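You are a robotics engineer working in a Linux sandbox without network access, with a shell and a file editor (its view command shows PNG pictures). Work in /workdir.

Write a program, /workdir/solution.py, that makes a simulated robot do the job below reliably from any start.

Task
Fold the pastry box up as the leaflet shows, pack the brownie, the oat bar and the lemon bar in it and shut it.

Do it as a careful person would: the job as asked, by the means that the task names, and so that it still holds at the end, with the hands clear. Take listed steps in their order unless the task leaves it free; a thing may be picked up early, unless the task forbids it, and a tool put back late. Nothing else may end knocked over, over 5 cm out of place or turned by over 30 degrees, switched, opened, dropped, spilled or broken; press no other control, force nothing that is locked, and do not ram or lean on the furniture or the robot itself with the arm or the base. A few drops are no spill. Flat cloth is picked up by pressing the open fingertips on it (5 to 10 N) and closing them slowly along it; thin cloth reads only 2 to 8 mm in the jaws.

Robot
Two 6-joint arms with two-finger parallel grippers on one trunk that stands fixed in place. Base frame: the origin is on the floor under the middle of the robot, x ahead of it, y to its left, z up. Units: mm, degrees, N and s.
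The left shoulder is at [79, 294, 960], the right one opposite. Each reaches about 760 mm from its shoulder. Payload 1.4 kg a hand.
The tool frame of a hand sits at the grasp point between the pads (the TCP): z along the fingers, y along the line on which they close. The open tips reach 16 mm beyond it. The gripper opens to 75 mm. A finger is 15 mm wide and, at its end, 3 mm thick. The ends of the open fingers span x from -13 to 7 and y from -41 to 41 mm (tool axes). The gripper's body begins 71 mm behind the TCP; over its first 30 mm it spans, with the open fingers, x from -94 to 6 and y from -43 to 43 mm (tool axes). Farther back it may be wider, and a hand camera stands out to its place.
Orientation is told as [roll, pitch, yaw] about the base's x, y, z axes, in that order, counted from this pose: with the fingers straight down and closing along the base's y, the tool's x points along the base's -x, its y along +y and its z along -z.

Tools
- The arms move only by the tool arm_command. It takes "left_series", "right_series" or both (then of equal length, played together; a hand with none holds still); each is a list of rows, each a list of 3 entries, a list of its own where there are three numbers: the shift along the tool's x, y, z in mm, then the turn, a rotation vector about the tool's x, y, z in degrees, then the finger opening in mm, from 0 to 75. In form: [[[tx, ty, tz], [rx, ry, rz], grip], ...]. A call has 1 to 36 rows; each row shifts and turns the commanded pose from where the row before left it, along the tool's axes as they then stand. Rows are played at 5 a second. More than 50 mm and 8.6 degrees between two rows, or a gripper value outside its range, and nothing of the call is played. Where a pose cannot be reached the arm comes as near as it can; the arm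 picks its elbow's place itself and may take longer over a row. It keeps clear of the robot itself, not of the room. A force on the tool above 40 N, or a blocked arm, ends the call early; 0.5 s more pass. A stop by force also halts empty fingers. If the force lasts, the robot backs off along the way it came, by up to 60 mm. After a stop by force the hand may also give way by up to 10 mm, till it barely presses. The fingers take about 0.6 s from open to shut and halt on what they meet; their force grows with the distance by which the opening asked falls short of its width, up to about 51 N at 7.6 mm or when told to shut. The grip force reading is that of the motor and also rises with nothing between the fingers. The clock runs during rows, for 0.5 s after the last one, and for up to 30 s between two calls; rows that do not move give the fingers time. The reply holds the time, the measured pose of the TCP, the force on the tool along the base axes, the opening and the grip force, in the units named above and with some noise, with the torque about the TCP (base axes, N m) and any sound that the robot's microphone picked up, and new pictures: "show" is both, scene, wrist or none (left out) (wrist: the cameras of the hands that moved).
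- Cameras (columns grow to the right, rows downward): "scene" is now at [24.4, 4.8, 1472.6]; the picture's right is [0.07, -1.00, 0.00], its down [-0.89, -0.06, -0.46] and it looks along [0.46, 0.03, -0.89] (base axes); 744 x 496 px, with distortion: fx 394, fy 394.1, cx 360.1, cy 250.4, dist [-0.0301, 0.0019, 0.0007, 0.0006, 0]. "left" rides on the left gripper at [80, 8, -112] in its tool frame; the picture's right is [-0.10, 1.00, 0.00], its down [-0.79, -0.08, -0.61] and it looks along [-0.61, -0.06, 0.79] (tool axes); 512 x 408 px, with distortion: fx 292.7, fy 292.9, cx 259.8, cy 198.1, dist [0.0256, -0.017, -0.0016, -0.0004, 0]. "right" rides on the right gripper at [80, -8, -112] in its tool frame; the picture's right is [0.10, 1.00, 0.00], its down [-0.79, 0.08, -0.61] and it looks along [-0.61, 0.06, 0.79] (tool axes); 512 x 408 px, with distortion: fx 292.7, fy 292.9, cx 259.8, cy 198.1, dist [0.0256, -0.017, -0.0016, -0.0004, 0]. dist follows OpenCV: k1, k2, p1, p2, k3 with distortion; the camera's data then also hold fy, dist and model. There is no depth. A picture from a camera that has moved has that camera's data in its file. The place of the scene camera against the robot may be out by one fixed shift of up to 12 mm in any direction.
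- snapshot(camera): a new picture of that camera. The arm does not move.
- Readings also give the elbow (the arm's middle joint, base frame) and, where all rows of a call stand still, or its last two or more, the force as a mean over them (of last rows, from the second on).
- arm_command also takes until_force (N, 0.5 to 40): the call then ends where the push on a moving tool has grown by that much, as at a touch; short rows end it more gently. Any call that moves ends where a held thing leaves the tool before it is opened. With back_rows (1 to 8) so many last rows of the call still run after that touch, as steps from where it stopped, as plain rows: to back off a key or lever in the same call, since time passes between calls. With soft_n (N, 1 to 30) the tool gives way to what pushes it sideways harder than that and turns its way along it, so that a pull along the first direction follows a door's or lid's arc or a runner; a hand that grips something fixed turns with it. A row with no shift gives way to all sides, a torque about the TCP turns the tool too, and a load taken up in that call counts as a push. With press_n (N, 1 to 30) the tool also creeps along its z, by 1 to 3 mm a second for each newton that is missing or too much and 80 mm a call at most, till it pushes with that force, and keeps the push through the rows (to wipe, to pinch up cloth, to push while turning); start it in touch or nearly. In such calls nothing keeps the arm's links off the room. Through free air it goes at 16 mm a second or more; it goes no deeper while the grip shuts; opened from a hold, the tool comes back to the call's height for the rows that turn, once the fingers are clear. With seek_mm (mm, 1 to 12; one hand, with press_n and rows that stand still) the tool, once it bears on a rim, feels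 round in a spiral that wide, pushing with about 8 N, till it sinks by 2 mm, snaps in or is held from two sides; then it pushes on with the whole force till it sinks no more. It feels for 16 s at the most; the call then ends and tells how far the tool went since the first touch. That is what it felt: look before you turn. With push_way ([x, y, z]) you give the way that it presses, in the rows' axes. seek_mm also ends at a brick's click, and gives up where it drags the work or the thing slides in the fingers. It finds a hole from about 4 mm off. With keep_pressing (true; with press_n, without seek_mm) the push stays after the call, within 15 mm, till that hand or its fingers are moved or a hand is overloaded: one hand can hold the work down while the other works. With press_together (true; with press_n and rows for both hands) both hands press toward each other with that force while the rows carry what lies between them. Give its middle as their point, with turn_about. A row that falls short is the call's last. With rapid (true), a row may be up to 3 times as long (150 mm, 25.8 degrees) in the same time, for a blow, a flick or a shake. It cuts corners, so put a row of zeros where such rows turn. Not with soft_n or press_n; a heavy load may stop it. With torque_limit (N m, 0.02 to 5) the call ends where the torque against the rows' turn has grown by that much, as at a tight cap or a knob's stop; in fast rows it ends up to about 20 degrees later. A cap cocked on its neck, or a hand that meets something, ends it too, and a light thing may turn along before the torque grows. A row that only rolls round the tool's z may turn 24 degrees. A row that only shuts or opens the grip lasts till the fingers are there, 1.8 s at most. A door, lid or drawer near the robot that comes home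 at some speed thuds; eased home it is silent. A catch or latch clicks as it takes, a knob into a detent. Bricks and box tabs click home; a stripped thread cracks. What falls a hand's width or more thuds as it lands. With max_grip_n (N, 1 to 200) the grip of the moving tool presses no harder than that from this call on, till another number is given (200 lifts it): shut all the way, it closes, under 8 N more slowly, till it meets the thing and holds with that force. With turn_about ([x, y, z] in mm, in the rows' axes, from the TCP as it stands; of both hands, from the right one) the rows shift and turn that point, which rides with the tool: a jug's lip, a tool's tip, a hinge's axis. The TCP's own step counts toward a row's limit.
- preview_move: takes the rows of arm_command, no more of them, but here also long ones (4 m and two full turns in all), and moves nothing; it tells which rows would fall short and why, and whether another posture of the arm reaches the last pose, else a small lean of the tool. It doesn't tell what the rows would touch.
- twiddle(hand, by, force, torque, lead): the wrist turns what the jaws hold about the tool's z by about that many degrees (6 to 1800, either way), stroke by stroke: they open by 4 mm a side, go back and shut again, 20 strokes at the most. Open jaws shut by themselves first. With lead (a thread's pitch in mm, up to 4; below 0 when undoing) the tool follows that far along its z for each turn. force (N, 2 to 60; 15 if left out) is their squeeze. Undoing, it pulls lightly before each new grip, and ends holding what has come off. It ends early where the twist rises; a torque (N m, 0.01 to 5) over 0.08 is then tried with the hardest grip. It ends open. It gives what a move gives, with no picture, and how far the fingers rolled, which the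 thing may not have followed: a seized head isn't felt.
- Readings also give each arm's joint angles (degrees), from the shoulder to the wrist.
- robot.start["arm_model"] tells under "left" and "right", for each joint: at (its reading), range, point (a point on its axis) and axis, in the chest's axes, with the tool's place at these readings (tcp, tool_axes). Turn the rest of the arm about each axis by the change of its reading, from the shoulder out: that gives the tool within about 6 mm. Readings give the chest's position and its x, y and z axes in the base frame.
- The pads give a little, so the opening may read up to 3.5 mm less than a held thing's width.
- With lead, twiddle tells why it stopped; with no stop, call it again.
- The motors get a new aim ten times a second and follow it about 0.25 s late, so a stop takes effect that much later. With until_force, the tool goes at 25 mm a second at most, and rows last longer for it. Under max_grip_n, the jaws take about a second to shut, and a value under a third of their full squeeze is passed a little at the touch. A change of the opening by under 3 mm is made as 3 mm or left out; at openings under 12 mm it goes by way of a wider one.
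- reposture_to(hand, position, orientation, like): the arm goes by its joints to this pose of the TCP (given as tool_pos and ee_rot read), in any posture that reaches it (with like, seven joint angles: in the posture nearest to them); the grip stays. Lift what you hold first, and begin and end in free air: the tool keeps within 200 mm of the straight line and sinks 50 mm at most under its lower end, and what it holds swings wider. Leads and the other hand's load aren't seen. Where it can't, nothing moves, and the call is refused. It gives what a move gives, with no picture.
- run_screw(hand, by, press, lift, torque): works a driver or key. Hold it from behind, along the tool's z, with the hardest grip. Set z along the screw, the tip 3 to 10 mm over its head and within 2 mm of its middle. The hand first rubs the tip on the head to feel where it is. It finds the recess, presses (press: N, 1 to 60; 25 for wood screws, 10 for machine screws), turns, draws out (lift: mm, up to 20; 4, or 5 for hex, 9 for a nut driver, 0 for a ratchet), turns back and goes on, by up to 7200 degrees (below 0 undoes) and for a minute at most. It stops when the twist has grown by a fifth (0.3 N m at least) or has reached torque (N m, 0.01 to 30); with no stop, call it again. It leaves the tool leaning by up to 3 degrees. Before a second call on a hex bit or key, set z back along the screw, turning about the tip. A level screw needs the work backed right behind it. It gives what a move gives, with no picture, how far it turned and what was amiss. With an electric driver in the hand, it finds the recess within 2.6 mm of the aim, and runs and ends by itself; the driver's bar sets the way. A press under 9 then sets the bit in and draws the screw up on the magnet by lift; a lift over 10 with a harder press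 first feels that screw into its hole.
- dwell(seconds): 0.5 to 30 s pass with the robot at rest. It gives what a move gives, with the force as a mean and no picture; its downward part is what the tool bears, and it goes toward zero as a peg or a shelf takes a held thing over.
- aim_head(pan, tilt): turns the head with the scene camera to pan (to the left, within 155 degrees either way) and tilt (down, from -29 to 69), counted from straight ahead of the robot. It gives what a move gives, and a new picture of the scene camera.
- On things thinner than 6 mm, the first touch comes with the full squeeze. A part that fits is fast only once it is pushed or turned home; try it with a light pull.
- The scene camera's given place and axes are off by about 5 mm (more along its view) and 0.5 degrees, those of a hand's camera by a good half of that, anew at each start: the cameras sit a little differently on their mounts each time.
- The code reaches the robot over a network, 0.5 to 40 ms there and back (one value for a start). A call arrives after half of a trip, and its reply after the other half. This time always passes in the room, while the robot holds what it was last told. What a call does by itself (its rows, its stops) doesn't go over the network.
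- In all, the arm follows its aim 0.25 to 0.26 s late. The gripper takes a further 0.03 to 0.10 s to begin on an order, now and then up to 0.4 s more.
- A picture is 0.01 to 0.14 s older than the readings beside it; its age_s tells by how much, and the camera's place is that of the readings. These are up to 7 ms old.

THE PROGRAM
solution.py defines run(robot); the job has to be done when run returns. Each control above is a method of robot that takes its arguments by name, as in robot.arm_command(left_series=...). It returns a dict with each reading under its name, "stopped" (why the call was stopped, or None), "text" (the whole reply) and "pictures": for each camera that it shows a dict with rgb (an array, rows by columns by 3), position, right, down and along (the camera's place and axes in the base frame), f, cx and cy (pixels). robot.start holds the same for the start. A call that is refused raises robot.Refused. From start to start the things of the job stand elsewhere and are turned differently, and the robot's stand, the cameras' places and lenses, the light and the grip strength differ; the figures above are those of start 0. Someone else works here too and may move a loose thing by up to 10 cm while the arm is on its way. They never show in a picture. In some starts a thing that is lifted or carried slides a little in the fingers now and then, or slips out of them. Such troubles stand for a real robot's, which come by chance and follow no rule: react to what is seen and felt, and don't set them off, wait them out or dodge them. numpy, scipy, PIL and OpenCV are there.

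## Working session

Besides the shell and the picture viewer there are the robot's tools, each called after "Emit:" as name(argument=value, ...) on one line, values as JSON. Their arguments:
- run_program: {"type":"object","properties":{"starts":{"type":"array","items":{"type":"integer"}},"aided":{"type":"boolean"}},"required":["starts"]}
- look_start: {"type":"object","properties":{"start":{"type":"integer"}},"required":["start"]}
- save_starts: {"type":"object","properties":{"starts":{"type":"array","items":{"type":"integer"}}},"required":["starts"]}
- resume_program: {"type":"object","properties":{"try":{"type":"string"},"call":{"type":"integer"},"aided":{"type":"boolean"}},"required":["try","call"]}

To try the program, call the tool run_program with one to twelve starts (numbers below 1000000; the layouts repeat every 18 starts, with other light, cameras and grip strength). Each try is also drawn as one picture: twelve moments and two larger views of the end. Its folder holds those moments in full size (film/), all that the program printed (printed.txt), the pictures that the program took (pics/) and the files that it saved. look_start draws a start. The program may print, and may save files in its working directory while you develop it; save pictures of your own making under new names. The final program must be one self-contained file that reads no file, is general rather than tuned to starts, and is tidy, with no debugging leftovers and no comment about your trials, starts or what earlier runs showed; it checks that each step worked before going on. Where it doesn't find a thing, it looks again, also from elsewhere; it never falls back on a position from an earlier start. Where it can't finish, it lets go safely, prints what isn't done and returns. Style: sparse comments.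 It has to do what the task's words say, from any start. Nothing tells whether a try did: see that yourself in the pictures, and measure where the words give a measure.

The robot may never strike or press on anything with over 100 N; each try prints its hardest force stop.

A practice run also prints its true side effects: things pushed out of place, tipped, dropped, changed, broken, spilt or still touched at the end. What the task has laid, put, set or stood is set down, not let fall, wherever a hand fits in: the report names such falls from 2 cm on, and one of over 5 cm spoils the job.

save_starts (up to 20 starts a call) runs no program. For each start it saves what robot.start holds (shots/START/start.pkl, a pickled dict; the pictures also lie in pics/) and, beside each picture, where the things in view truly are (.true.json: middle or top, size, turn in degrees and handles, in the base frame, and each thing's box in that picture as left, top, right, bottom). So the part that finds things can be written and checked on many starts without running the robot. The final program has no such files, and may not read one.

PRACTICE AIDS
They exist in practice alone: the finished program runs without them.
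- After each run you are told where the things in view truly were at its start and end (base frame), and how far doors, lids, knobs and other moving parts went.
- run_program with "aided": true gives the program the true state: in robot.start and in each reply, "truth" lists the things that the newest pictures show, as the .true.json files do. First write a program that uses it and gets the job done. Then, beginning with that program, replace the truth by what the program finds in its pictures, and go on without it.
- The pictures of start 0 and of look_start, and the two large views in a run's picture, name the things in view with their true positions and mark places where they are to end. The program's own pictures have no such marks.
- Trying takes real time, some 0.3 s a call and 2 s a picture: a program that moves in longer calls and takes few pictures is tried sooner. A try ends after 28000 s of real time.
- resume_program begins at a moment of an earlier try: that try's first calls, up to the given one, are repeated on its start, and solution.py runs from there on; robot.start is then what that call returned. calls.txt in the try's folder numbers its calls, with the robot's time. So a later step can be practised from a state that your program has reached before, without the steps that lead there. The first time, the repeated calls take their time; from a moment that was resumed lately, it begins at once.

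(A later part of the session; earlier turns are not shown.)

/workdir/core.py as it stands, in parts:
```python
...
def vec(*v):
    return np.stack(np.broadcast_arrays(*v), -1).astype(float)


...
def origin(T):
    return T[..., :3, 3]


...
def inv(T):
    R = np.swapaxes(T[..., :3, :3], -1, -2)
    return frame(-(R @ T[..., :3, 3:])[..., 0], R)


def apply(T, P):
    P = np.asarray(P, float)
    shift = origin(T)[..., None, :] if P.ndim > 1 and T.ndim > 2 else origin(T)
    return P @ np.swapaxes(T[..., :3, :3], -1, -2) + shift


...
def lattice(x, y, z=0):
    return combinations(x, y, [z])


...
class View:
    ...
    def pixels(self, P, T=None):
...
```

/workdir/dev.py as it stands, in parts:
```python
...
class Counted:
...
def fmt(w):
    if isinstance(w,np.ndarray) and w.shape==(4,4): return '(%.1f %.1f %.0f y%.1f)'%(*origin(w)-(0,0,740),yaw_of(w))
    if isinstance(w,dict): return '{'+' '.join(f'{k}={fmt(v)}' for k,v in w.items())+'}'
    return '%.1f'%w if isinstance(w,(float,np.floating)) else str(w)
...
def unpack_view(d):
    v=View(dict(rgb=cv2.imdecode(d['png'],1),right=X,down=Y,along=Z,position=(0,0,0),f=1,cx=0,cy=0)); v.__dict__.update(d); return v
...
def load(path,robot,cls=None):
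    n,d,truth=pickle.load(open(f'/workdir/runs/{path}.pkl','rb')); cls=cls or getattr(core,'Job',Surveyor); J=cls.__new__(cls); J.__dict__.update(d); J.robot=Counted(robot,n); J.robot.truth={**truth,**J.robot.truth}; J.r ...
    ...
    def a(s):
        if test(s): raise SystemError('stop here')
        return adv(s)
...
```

View /workdir/v/a.png

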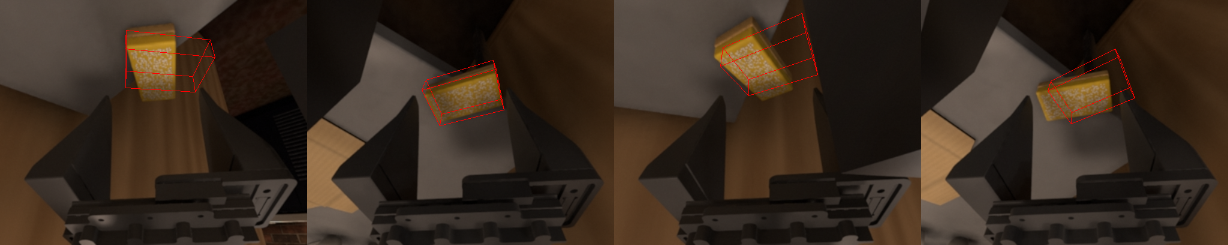

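```bash
cd /workdir && grep -h "place\|slide" runs/110_start199/full.txt | head -4; python3 - <<'E'
from dev import *
import glob
for s in (199,201,203,204,207):
    f=sorted(glob.glob('runs/110_start%d/ck*.pkl'%s))[0]; d=pickle.load(open(f,'rb'))[1]
    print(s,fmt(d['table']),fmt(d['box']),apply(inv(d['table']),vec(168,517,740)), 'shift',origin(d['head_shift']))
d=pickle.load(open('runs/110_start199/obs_0053.pkl','rb')) if glob.glob('runs/110_start199/obs_0053.pkl') else None
f=sorted(glob.glob('runs/110_start199/ck*.pkl'))[-1]; d=pickle.load(open(f,'rb'))[1]
v=unpack_view(pickle.load(open(sorted(glob.glob('runs/110_start199/obs*.pkl'))[-1],'rb'))['views'][0]); im=v.rgb.copy()
P=np.vstack([lattice(np.arange(-550,551,10),[0]),lattice((-550,550),np.arange(0,700,10))]); 
for u in v.pixels(apply(d['table'],P)).astype(int): cv2.circle(im,tuple(map(int,u)),1,(255,0,0),-1)
cv2.imwrite('v/a.png',im[...,::-1])
E
```

```text
[111] place 2 18 11.3 7 (261.1 217.8 0 y58.0)
[125] place 2 18 10.4 3 (277.6 243.1 0 y65.0)
199 (56.9 170.3 0 y-99.2) (348.2 123.5 0 y-16.4) [-360.    54.5    0. ] shift [17.9 -1.6  0. ]
201 (198.5 86.7 0 y-46.4) (382.3 134.8 0 y22.9) [-332.6  274.7    0. ] shift [-14.7  -1.7   0. ]
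203 (183.8 43.4 0 y-45.2) (348.5 205.5 0 y52.6) [-347.4  322.3    0. ] shift [3.  5.3 0. ]
204 (89.0 114.5 0 y-44.2) (325.5 300.4 0 y57.6) [-224.2  343.6    0. ] shift [ 4.7 -6.8  0. ]
207 (170.0 51.6 0 y-45.9) (324.2 56.7 0 y44.2) [-335.9  322.2    0. ] shift [-3.3 -7.4  0. ]
```

View /workdir/v/a.png

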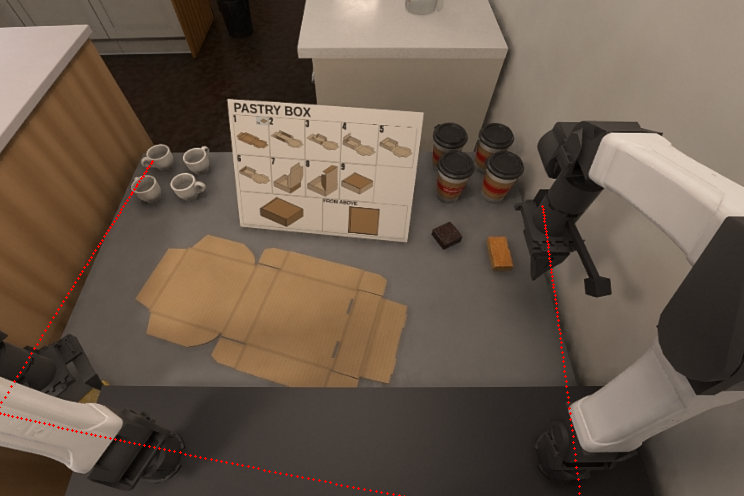

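```bash
cd /workdir && wc -l src/* && cat src/h_cakes.py
```

```text
   179 src/a_math.py
   116 src/b_arm.py
   204 src/c_box.py
    83 src/d_view.py
   298 src/e_find.py
   395 src/f_rig.py
   331 src/g_survey.py
   307 src/h_cakes.py
   365 src/i_plan.py
   301 src/j_tray.py
   265 src/k_lid.py
    94 src/l_run.py
  2938 total
# ---------------------------------------------------------------- moving the cakes

# Pitch, the toe's height (the camera under the hand has to clear the table), its depth past the cake's end, and cost.
STANCES = np.array([(33, 5, 18, 16), (44, 5, 18, 17.5), (50, 5, 14, 18), (55, 9, 11, 19), (57, 12.5, 11, 22), (59, 16, 11, 25),
                    (57, 12.5, 6, 36), (59, 16, 6, 39)])


def grasps(name, rough):
    """Poses of a hand that holds a cake, in the cake's frame, and their costs.

    Pitch adds to the reach; rough grasps add more by taking the cake at its near end, askew or lengthwise.
    """
    def by_its_end(yaws, across, along, skews):
        stances = STANCES[STANCES[:, 1] < height - 7]
        yaw, stance, skew = combinations(yaws, range(len(stances)), skews).T
        pitch, low, depth, cost = stances[stance.astype(int)].T
        s, c = sind(abs(skew)), cosd(skew)
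        x = depth + (across * s - along * c) / 2
        y = np.sign(skew) * (across / c + 2 * x * s / c - along * s - across * c) / 4
        return turn(Z, yaw - skew) @ tip_at(vec(x, y, low), 0, pitch, point=TOE), cost + abs(skew) / 3

    length, width, height = CAKES[name]
    yaws = range(0, 360, 90 if length == width else 180)
    yaw, pitch = combinations(yaws, (0, 12, 24, 33, 41)).T
    found = [(turn(Z, yaw) @ tip_at(vec(0.35 * pitch - 11, 0, 4.5), 0, pitch, point=TOE), pitch / 8)]
    if rough:
        found.append(by_its_end(yaws, width, length, np.linspace(-1, 1, 5) * (18 if length == width else 28)))
    if rough and width < length < 72:
        poses, cost = by_its_end((90, 270), length, width, [0])
        found.append((poses, cost + 14))
    return [np.concatenate(column) for column in zip(*found)]


def squared(grip):
    """A grasp once the jaws have turned the cake square between them."""
    T = turn(Z, -wrap(yaw_of(grip), 90)) @ grip
    return T @ move(0, -(origin(T) * T[..., :3, 1]).sum(-1), 0)


def span(name, grip):
    return abs(squared(grip)[..., :3, 1]) @ CAKES[name]


def way_in(name, grip, rows=(4, 3, 3, 3)):
    """A path to a grasp: from above, or along the table where the cake hardly fits between the jaws."""
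    above, low, behind = through([(35, 35, 24), (13, 4, 24), (4, 0, 18), (1, 0, 7), (0, 0, 0)], rows)
    along = low[:, None] * Z + behind[:, None] * unit(grip[..., None, :3, 0] * (1, 1, 0))
    return frame(np.where(span(name, grip)[..., None, None] > 65, along, above[:, None] * Z)) @ grip[..., None, :, :]


def cake_points(name, T):
    return apply(T, combinations((-0.5, -0.17, 0.17, 0.5), (-0.5, 0, 0.5), (0.3, 1)) * CAKES[name])


def slots(name):
    """Places for a cake in the tray, clear of the lid's wings and flap, and their costs: corners are best."""
    x, y, yaw = combinations(np.linspace(-1, 1, 13), np.linspace(-1, 1, 13), (0, 90, 180, 270)).T
    play = (76, 74) - np.where(yaw[:, None] % 180 == 0, CAKES[name][:2], CAKES[name][1::-1]) / 2
    return move(x * play[:, 0], 6 + y * play[:, 1], CARD) @ turn(Z, yaw), ((1 - abs(vec(x, y))) * play).sum(1) / 3


def sweeps(side, name, cake):
    """Strokes with the flat of the shut fingers, where the cake goes once it lies flush with them, and their costs."""
    options = combinations((1, -1), range(-10, 46, 11), (15, 25, 35), (0, 15, 30, 45), (35, 50, 65, 90, 120))
    way, swivel, beyond, bend, length = options.T[..., None]
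    yaw = heading(side, origin(cake)) + way * (swivel + bend * np.linspace(0, 1, 16))
    along, ahead = vec(cosd(yaw), sind(yaw), 0), vec(-way * sind(yaw), way * cosd(yaw), 0)
    turned = yaw - yaw[:, :1] + wrap(yaw[:, :1] - yaw_of(cake), 90)
    R = turn(Z, yaw_of(cake) + turned)
    corners = cake_points(name, cake) - origin(cake)
    first = corners[(ahead[:, 0] @ corners.T).argmin(1), None]
    start = origin(cake) + beyond[..., None] * along[:, :1] + ((first * ahead[:, :1]).sum(-1, keepdims=True) - 9) * ahead[:, :1]
    steps = (cosd(22) * ahead - sind(22) * along) * length[..., None] / 15
    tips = start + np.cumsum(steps, 1) - steps[:, :1]
    centres = tips - (beyond[..., None] - 4) * along + abs(ahead[:, :1] @ R[:, 0, :3, :3]) @ CAKES[name][:, None] / 2 * ahead
    # Only the fingers' last 30 mm are low enough to push, and a cake turns by about a degree for each millimetre.
    doubt = (abs(beyond - (first * along[:, :1]).sum(-1) - 16) - 14).clip(0) + (abs(turned[:, -1:]) - 1.1 * (length - 9)).clip(0)
    return frame(tips + 6 * Z) @ attitude(yaw, 65) @ turn(Z, 90 * way) @ frame(-TOE), frame(centres) @ R, (length / 8 + doubt)[:, 0]


def footprint(P):
    """Points taken down onto the table and thinned out."""
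    return np.unique((P.reshape(-1, 3) * (1, 1, 0) / 10).round(), axis=0) * 10 + TABLE * Z


class Carrier(Surveyor):
    """Moves cakes out of the way and into the box."""

    def cake_room(self, name, T):
        """How far a cake at T keeps from the standing card and the other cakes."""
        card = surface(self.angles, 16)
        points = [apply(self.box, card[card[:, 2] > 8]), [(0, 0, 0)]]
        points += [cake_points(other, pose) for other, pose in self.all_cakes().items() if other != name]
        return cake_block(name, T).distance(np.vstack(points)).min(-1)

    def grasp_margins(self, side, name, T, grips, spare=75):
        """For each place of a cake and each grasp, how much room the hand has with its jaws so much wider than the cake."""
        poses = T[:, None, None] @ way_in(name, grips, 1)[:, (0, 1, 4), :]
        if T[0, 2, 3] > TABLE + 1:
            poses = up(vec(30, 12, 0)) @ poses
        opening = np.minimum(span(name, grips) + spare, 75)[:, None]
        return np.minimum(self.margin(side, poses, opening, self.box, self.angles, [name]).min(-1), 15)

    def best_move(self, name, targets, cost):
        """The hand and the grasp for taking a cake to one of the targets, and that target."""
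        parking = len(targets) and targets[0, 2, 3] < TABLE + 1
        grips, effort = grasps(name, rough=parking)
        effort = effort + self.whim(len(effort))
        room = np.minimum(1.5 * self.cake_room(name, targets) - 6, 15)
        best = np.argsort(cost - 1.5 * room + 1000 * (room <= 0))[:min(1200, (room > 0).sum())]
        targets, cost, room = targets[best], cost[best], room[best]
        moves = []
        for side in SIDE:
            pick = self.grasp_margins(side, name, self.cakes[name][None], grips)[0]
            for i in np.argsort(effort - pick + 1000 * (pick <= 0))[:min(8, (pick > 0).sum(), len(targets))]:
                margin = np.minimum(self.grasp_margins(side, name, targets, squared(grips[i:i + 1]), 12)[:, 0], room)
                score = np.where(margin > 5 * parking, 1.5 * margin + pick[i] - cost - effort[i], -np.inf)
                moves.append((score.max(), side, grips[i], targets[score.argmax()]))
        best = max(moves, key=lambda found: found[0], default=[-np.inf])
        return best[1:] if np.isfinite(best[0]) else None

    def free_places(self, name, reserved):
        """Other places on the table for a cake, and their distances from the box and from the reserved points."""
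        u, v, yaw = combinations(range(-480, 500, 24), range(55, 420, 24), range(0, 180, 30)).T
        T, now = self.table @ move(u, v, 0) @ turn(Z, yaw), self.cakes[name]
        other = (norm(origin(T) - origin(now)) > 25) | (abs(wrap(yaw_of(T) - yaw_of(now), 90)) > 20)
        T = T[other & (norm(origin(T) - (150, 0, TABLE)) < 620) & (self.room_gap(origin(T)[:, None] + 20 * Z, 0) > 50)]
        taken = footprint(np.vstack([reserved, apply(self.box, surface(self.angles))]))
        gap = np.concatenate([cake_block(name, part).distance(taken).min(-1) for part in np.array_split(T, 10)])
        T, gap = T[gap > 26], gap[gap > 26]
        return join(T, T @ turn(Z, 180)), np.tile(gap, 2)

    def park(self, name, reserved=np.zeros((0, 3)), onward=None):
        """Sets a cake down clear of the reserved points, where it is easy to take up and on to one of the onward places.

        A cake that can't be taken has its way cleared or is raked instead. Tells whether any of this could be done.
        """
        T, gap = self.free_places(name, reserved)
        grips, effort = (a[1::2] for a in grasps(name, False))
        handy = []
        for side in SIDE:
            margins = self.grasp_margins(side, name, T[:len(T) // 2], grips)
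            if onward is not None:
                margins = np.minimum(margins, self.grasp_margins(side, name, onward, grips, 12).max(0, initial=-60))
            handy.append((margins - effort).max(1))
        cost = norm(origin(T) - origin(self.cakes[name])) / 25 - np.minimum(gap, 110 if len(reserved) else 50) / 4
        cost -= np.tile(np.max(handy, 0).clip(-60), 2) * (0.5 if onward is None else 2)
        if self.carry(name, T, cost):
            return True
        centre, order = origin(self.cakes[name]), self.nearest_first()
        for fan in (0, 45):
            bearing, swivel, distance = combinations([heading(side, centre) for side in SIDE], np.linspace(-fan, fan, 11), range(60, 250, 20)).T
            lanes = centre - vec(distance * cosd(bearing + swivel), distance * sind(bearing + swivel), 0)
            for other in order[:order.index(name)]:
                if cake_block(other, self.cakes[other]).distance(lanes).min() < 18:
                    return self.park(other, np.vstack([reserved, lanes]))
            if self.rake(name):
                return True
        return False

    def far_off(self, name):
        grips = self.cakes[name] @ grasps(name, False)[0]
        return max(self.margin(side, grips, 75, touch=[name]).max() for side in SIDE) < -15

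    def nearest_first(self):
        return sorted(self.cakes, key=lambda name: norm(origin(self.cakes[name])[:2]))

    def pack(self, name):
        """Packs a cake or brings it nearer to that; tells whether it could."""
        places, cost = slots(name)
        places = self.box @ places
        if not self.carry(name, places, cost):
            return self.park(name, onward=places[self.cake_room(name, places) > 4])
        self.packed[name] = inv(self.box) @ self.cakes.pop(name)
        self.observe()
        return True

    def table_shade(self, view, centre):
        ring = centre + lattice(range(-120, 121, 8), range(-120, 121, 8))
        shades = shade_at(view, ring[view.sees(ring)])
        shades = shades[shades[:, 0] > np.median(shades[:, 0]) - 0.7]
        return np.median(shades[shades[:, 1] <= np.percentile(shades[:, 1], 35)], 0)

    def come_to(self, side, name, T, opening):
        """Takes a hand to T and finds the cake anew with its camera."""
        self.stand_aside(OTHER[side], avoid=self.hands[side].spheres(T, opening))
        self.fly(side, T, opening)
        view, before = self.look(side), self.cakes[name]
        cake, shown, seen = self.trace(view, name, self.table_shade(view, origin(before)), before, (8, 8, 30))
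        self.note('close', name, cake, origin(cake) - origin(before), shown, seen, view)
        if seen > 0.25:
            self.cakes[name] = cake
            if shown < 0.4 * seen:
                self.lose(name)
                raise Moved(f'the {name} has been moved')

    def strokes(self, name, cake):
        """The strokes that can be made at a cake there, best first: score, hand, path and where the cake goes."""
        grips, effort = grasps(name, True)
        card, found = apply(self.box, surface(self.angles, 16)), []

        def room(cakes):
            gaps = self.cake_room(name, cakes), cake_block(name, cakes).distance(card).min(-1)
            return np.min([*gaps, self.room_gap(origin(cakes)[..., None, :] + 20 * Z, 40), self.inland(origin(cakes)) - 45], 0)

        for side in SIDE:
            paths, cakes, cost = sweeps(side, name, cake)
            poses = join(up(30) @ paths[:, :1], paths[:, ::3], up(35) @ back_off(paths[:, -1:], 22))
            margin = self.margin(side, poses, 0, self.box, self.angles, [name]).min(1).clip(None, 10)
            for i in np.flatnonzero((margin > 1) & (cost < 30)):
                if room(cakes[i, 5::5]).min() > min(10, room(cake) - 4):
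                    then = max((self.grasp_margins(hand, name, cakes[i, -1:], grips) - effort / 2).max() for hand in SIDE)
                    found.append((margin[i] + then - cost[i], side, paths[i], cakes[i, -1]))
        return sorted(found, key=lambda stroke: -stroke[0])

    def rake(self, name):
        """Sweeps a cake that no hand can take to a better place; tells whether there was a way to."""
        strokes = self.strokes(name, self.cakes[name])[:10]
        if not strokes:
            return False
        scores = [stroke[0] for stroke in strokes]
        if scores[0] < -5:  # it takes a second stroke
            scores = [max([then[0] for then in self.strokes(name, cake)] + [score - 20]) for score, _, _, cake in strokes]
        score, side, path, cake = strokes[np.argmax(scores - self.whim(len(scores)))]
        self.note('rake', name, side, self.cakes[name], cake, score)
        before = origin(self.cakes[name])
        self.come_to(side, name, up(30) @ path[0], 0)
        shift = origin(self.cakes[name]) - before
        if norm(shift) < 14:
            path, self.busy[side] = frame(shift) @ path, None
            self.go(side, join(up(vec(20, 12, 6, 2)) @ path[0], path, path[-1]))
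            self.cakes[name] = cake
            self.go(side, up(vec(0, 2, 10, 20, 35)) @ path[-1] @ move(vec(-4, -8, -10, -10, -10), 0, vec(0, -2, -8, -14, -22)))
            del self.busy[side]
            self.lose(name)
            self.seek_cakes()
        return True

    def carry(self, name, targets, cost):
        """Takes a cake to the best of the targets; tells whether it could reach one."""
        for _ in range(4):
            found = self.best_move(name, targets, cost)
            if found is None:
                return False
            side, grip, target = found
            planned = self.cakes[name] @ grip
            self.note('carry', name, side, self.cakes[name], target, apply(grip, TOE), np.degrees(np.arccos(-grip[2, 2])))
            self.stand_aside(OTHER[side], avoid=self.hands[side].spheres(line(planned, up(60) @ target @ grip, 60, 30), 75))
            self.come_to(side, name, self.cakes[name] @ way_in(name, grip)[0], 75)
            T = self.cakes[name] @ grip
            if max(apart(T, planned)) < 12 and self.grasp_margins(side, name, self.cakes[name][None], grip[None]).min() > -3:
                break
        else:
            raise Failed(f'cannot get hold of the {name}')
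        self.busy[side] = None
        self.go(side, self.cakes[name] @ way_in(name, grip))
        # A hard bar stops the jaws; a soft cake hardly does, and would be dented if they shut any farther.
        for more in range(3):
            opening = span(name, grip) - 0.12 * CAKES[name][1] - 3.2 * more
            self.go(side, T, [opening] * 12, max_grip_n=3 + more if name == 'oat bar' else 5)
            self.note('gripped', self.opening(side), self.squeeze(side))
            if self.squeeze(side) > 2.4:
                break
        self.load = side, name, squared(grip)
        if not self.holds_cake():
            raise Failed(f'missed the {name}')
        self.go(side, up(vec(3, 8, 14, 18)) @ T, carrying=True)
        if not self.holds_cake():
            raise Slipped(f'lost the {name}')
        self.set_down(target, wary=True)
        return True

    def look_below(self, target):
        """With a cake in the hand: raises if something near its target has been moved."""
        side, held, _ = self.load
        scene = self.make_sure(side)
        near = {name: T for name, T in self.cakes.items() if name != held and norm(origin(T) - origin(target)) < 170}
        view = self.look(side) if near else None
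        for name, T in near.items():
            if self.gone(scene, name, self.grey, T) or view.sees(origin(T)[None])[0] and self.gone(view, name, self.table_shade(view, origin(T)), T):
                self.lose(name)
                raise Moved(f'the {name} has been moved')

    def set_down(self, target, wary=False):
        side, name, grip = self.load
        lift = 70 if target[2, 3] > TABLE + 1 else 30
        self.fly(side, up(lift) @ target @ grip)
        if wary:
            self.look_below(target)
        self.go(side, up(np.r_[np.arange(lift, 8, -8), 5, 2, 0, -1, -1]) @ target @ grip, carrying=True)
        self.note('lowered', self.opening(side))
        if not self.holds_cake():
            raise Slipped(f'lost the {name}')
        self.set_grip(side, self.opening(side) + 14, 4)
        self.cakes[name], self.load = target, None
        self.go(side, up(np.linspace(4, max(lift, 35), 6)) @ target @ grip)
        del self.busy[side]

    def holds_cake(self):
        return self.squeeze(self.load[0]) > 1.1

    def load_margin(self, T):
        """How much room the carried cake has with the hand at T."""
        _, name, grip = self.load
        cake = T @ inv(grip)
        P = cake_points(name, cake)
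        return 2 * np.min([self.cake_room(name, cake), self.room_gap(P, 0), CHEST.distance(P).min(-1), P[..., 2].min(-1) - TABLE - 11], 0)
```

```bash
cd /workdir && cat src/b_arm.py && cat ed.py && cat build.py && cat devsol.py
```

```text
# ---------------------------------------------------------------- the arms

DOWN = np.diag([-1.0, 1, -1, 1])
JOINT_LO = vec(-148, -88, 25, -88, 2, -118)
JOINT_HI = vec(173, 118, 175, 88, 178, 118)
JOINT_GIVE = vec(0.3, 0.19, 0.24, 3.0, 3.3, 4.0)  # degrees for each N m
UPPER, FORE, FORE_BEND = 264.0, math.hypot(245, 60), atand(60, 245)
TIP = vec(1.5, 0, 16)
TOE = vec(7, 0, 16)


def attitude(yaw, pitch=0, roll=0):
    """Fingers down and the camera behind, heading yaw; pitch swings the tips ahead, roll to the left."""
    return turn(Z, yaw) @ turn(Y, -pitch) @ turn(X, roll) @ DOWN


def tip_at(p, yaw, pitch=0, roll=0, point=TIP):
    return frame(p) @ attitude(yaw, pitch, roll) @ frame(-point)


def back_off(T, distance):
    return T @ move(0, 0, -np.asarray(distance, float))


def shoulder_of(side):
    return vec(60, 300 * SIDE[side], 960)


def heading(side, p):
    d = p - shoulder_of(side)
    return atand(d[..., 1], d[..., 0])


def skeleton(side, q):
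    """The tool's pose and the places of shoulder, elbow and both wrist joints."""
    s = SIDE[side]
    q0, q1, q2, q3, q4, q5 = np.moveaxis(q, -1, 0)[..., None]
    out = X * cosd(q0) - Y * s * sind(q0)
    across = Y * cosd(q0) + X * s * sind(q0)
    shoulder = shoulder_of(side) + 20 * out
    elbow = shoulder + UPPER * (out * sind(q1) + Z * cosd(q1))
    a = q1 + q2 - FORE_BEND
    wrist = elbow + FORE * (out * sind(a) + Z * cosd(a))
    a = q1 + q2 + q3
    link, x0 = out * sind(a) + Z * cosd(a), out * cosd(a) - Z * sind(a)
    z = link * sind(q4) - s * across * cosd(q4)
    y0 = link * s * cosd(q4) + across * sind(q4)
    x, y = x0 * cosd(q5) - s * y0 * sind(q5), s * x0 * sind(q5) + y0 * cosd(q5)
    knuckle = wrist + 74 * link
    return frame(knuckle + 44 * x + 166.3 * z, np.stack([x, y, z], -1)), (shoulder, elbow, wrist, knuckle, x0, across)


def joints_for(side, T):
    """Joint angles for a tool pose; out of reach, the elbow's angle lies below its range."""
    s = SIDE[side]
    x, z = T[..., :3, 0], T[..., :3, 2]
    w = origin(T) - 44 * x - 166.3 * z - shoulder_of(side)
    az = atand(w[..., 1], w[..., 0])
    c, n = cosd(az), sind(az)
    x_out, x_across = x[..., 0] * c + x[..., 1] * n, x[..., 1] * c - x[..., 0] * n
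    z_out, z_across = z[..., 0] * c + z[..., 1] * n, z[..., 1] * c - z[..., 0] * n
    pitch = wrap(atand(-z[..., 2], z_out) - 90) + 90
    swing = np.degrees(np.arcsin(np.clip(z_across, -1, 1)))
    r, h = np.hypot(w[..., 0], w[..., 1]) - 20 - 74 * cosd(pitch), w[..., 2] + 74 * sind(pitch)
    stretch = (r * r + h * h - UPPER ** 2 - FORE ** 2) / (2 * UPPER * FORE)
    bend = np.degrees(np.arccos(np.clip(stretch, -1, 1)))
    q1 = atand(r, h) - atand(FORE * sind(bend), UPPER + FORE * cosd(bend))
    q2 = bend + FORE_BEND
    roll = atand(x_across * cosd(swing) - (x_out * cosd(pitch) - x[..., 2] * sind(pitch)) * sind(swing),
                 -x_out * sind(pitch) - x[..., 2] * cosd(pitch))
    return vec(-s * az, q1, q2 - 80 * np.maximum(stretch - 1, 0), pitch + 90 - q1 - q2, 90 + s * swing, -s * roll)


def slack(q):
    """Degrees that the tightest joint has left."""
    return np.minimum(q - JOINT_LO, JOINT_HI - q).min(-1)


def gravity_levers(side, q):
    """The weight's torque on each joint, in N m."""
    T, (shoulder, elbow, wrist, knuckle, x0, across) = skeleton(side, q)
    masses = [(12, (shoulder + elbow) / 2), (10, (elbow + wrist) / 2), (5, knuckle), (9, apply(T, (-40, 0, -105)))]
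    pivots = [(shoulder, across), (elbow, across), (wrist, across), (knuckle, -SIDE[side] * x0)]
    torque = np.zeros(q.shape)
    for i, (p, axis) in enumerate(pivots):
        moment = sum(m * (c - p) for m, c in masses[i:])
        torque[..., i + 1] = (moment[..., 0] * axis[..., 1] - moment[..., 1] * axis[..., 0]) / 1000
    return torque


# Spheres (x, y, z, radius) that cover the hand, in the tool frame; a finger's y counts from its pad.
FINGER = np.array([(1.5, 1, 12, 4), (-4, 2, 2, 7), (-1, 3, -12, 8), (-20, 3, -10, 8), (-3, 7, -30, 10), (-22, 7, -27, 10),
                   (-42, 7, -24, 10), (-7, 11, -54, 14), (-40, 11, -52, 14), (-62, 10, -42, 12), (-80, 11, -60, 14)], float)
PALM = np.array([(x, y, -86, 22) for x in (-13, -43, -73) for y in (-23, 23)]
                + [(-43, 0, z, 31) for z in (-110, -140, -170)] + [(-80, 0, -108, 18)]
                + [(10, 0, -125, 9), (35, 0, -125, 9), (60, 0, -125, 9), (87, 8, -121, 15), (87, -8, -121, 15)], float)
HAND = np.vstack([np.repeat(FINGER, 2, 0) * np.tile([(1, 1, 1, 1), (1, -1, 1, 1)], (len(FINGER), 1)), PALM])
JAW = np.r_[np.tile([0.5, -0.5], len(FINGER)), np.zeros(len(PALM))]
TIPS, FINGERS = 4, 2 * len(FINGER)
RADII = np.r_[HAND[:, 3], 50, 36, 44, 38, 38, 40, 52, 56, 56, 42, 42]


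def arm_spheres(side, q, opening):
    """Centres of the spheres that cover a hand and its arm, fingertips first."""
    T, (shoulder, elbow, wrist, knuckle, x0, across) = skeleton(side, q)
    bulge = elbow + 60 * (sind(FORE_BEND) * (wrist - elbow) + cosd(FORE_BEND) * np.cross(wrist - elbow, across)) / FORE
    links = [knuckle - 72 * x0, knuckle] + [wrist + t * (bulge - wrist) for t in (0, 0.18, 0.36, 0.54, 0.74, 0.95)]
    links += [shoulder + t * (elbow - shoulder) for t in (1, 0.72, 0.48)]
    hand = apply(T, HAND[:, :3] + (np.asarray(opening, float)[..., None] * JAW)[..., None] * Y)
    return np.concatenate([hand, np.stack(links, -2)], -2)


def arm_gap(a, b):
    """How far two arms keep from each other."""
    squares = (a * a).sum(-1)[..., None] + (b * b).sum(-1)[..., None, :] - 2 * a @ np.swapaxes(b, -1, -2)
    return (np.sqrt(np.maximum(squares, 0)) - RADII[:, None] - RADII).min((-1, -2))
import glob
def path(f): return glob.glob('/workdir/src/'+f+'_*.py')[0]
def sub(f,a,b,n=1):
    f=path(f); s=open(f).read(); assert a in s,(f,a[:70]); open(f,'w').write(s.replace(a,b,n))
def between(f,a,b,new):
    f=path(f); s=open(f).read(); i=s.index(a); j=s.index(b,i) if b else len(s); open(f,'w').write(s[:i]+new+s[j:])
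import glob,sys
src='\n\n'.join(open(f).read() for f in sorted(glob.glob('/workdir/src/*.py')))
open('/workdir/core.py','w').write(src)
if len(sys.argv)>1: open('/workdir/solution.py','w').write(src)
import sys; sys.path.insert(0,'/workdir')
from dev import *
def run(robot): go(robot,None,9)
```

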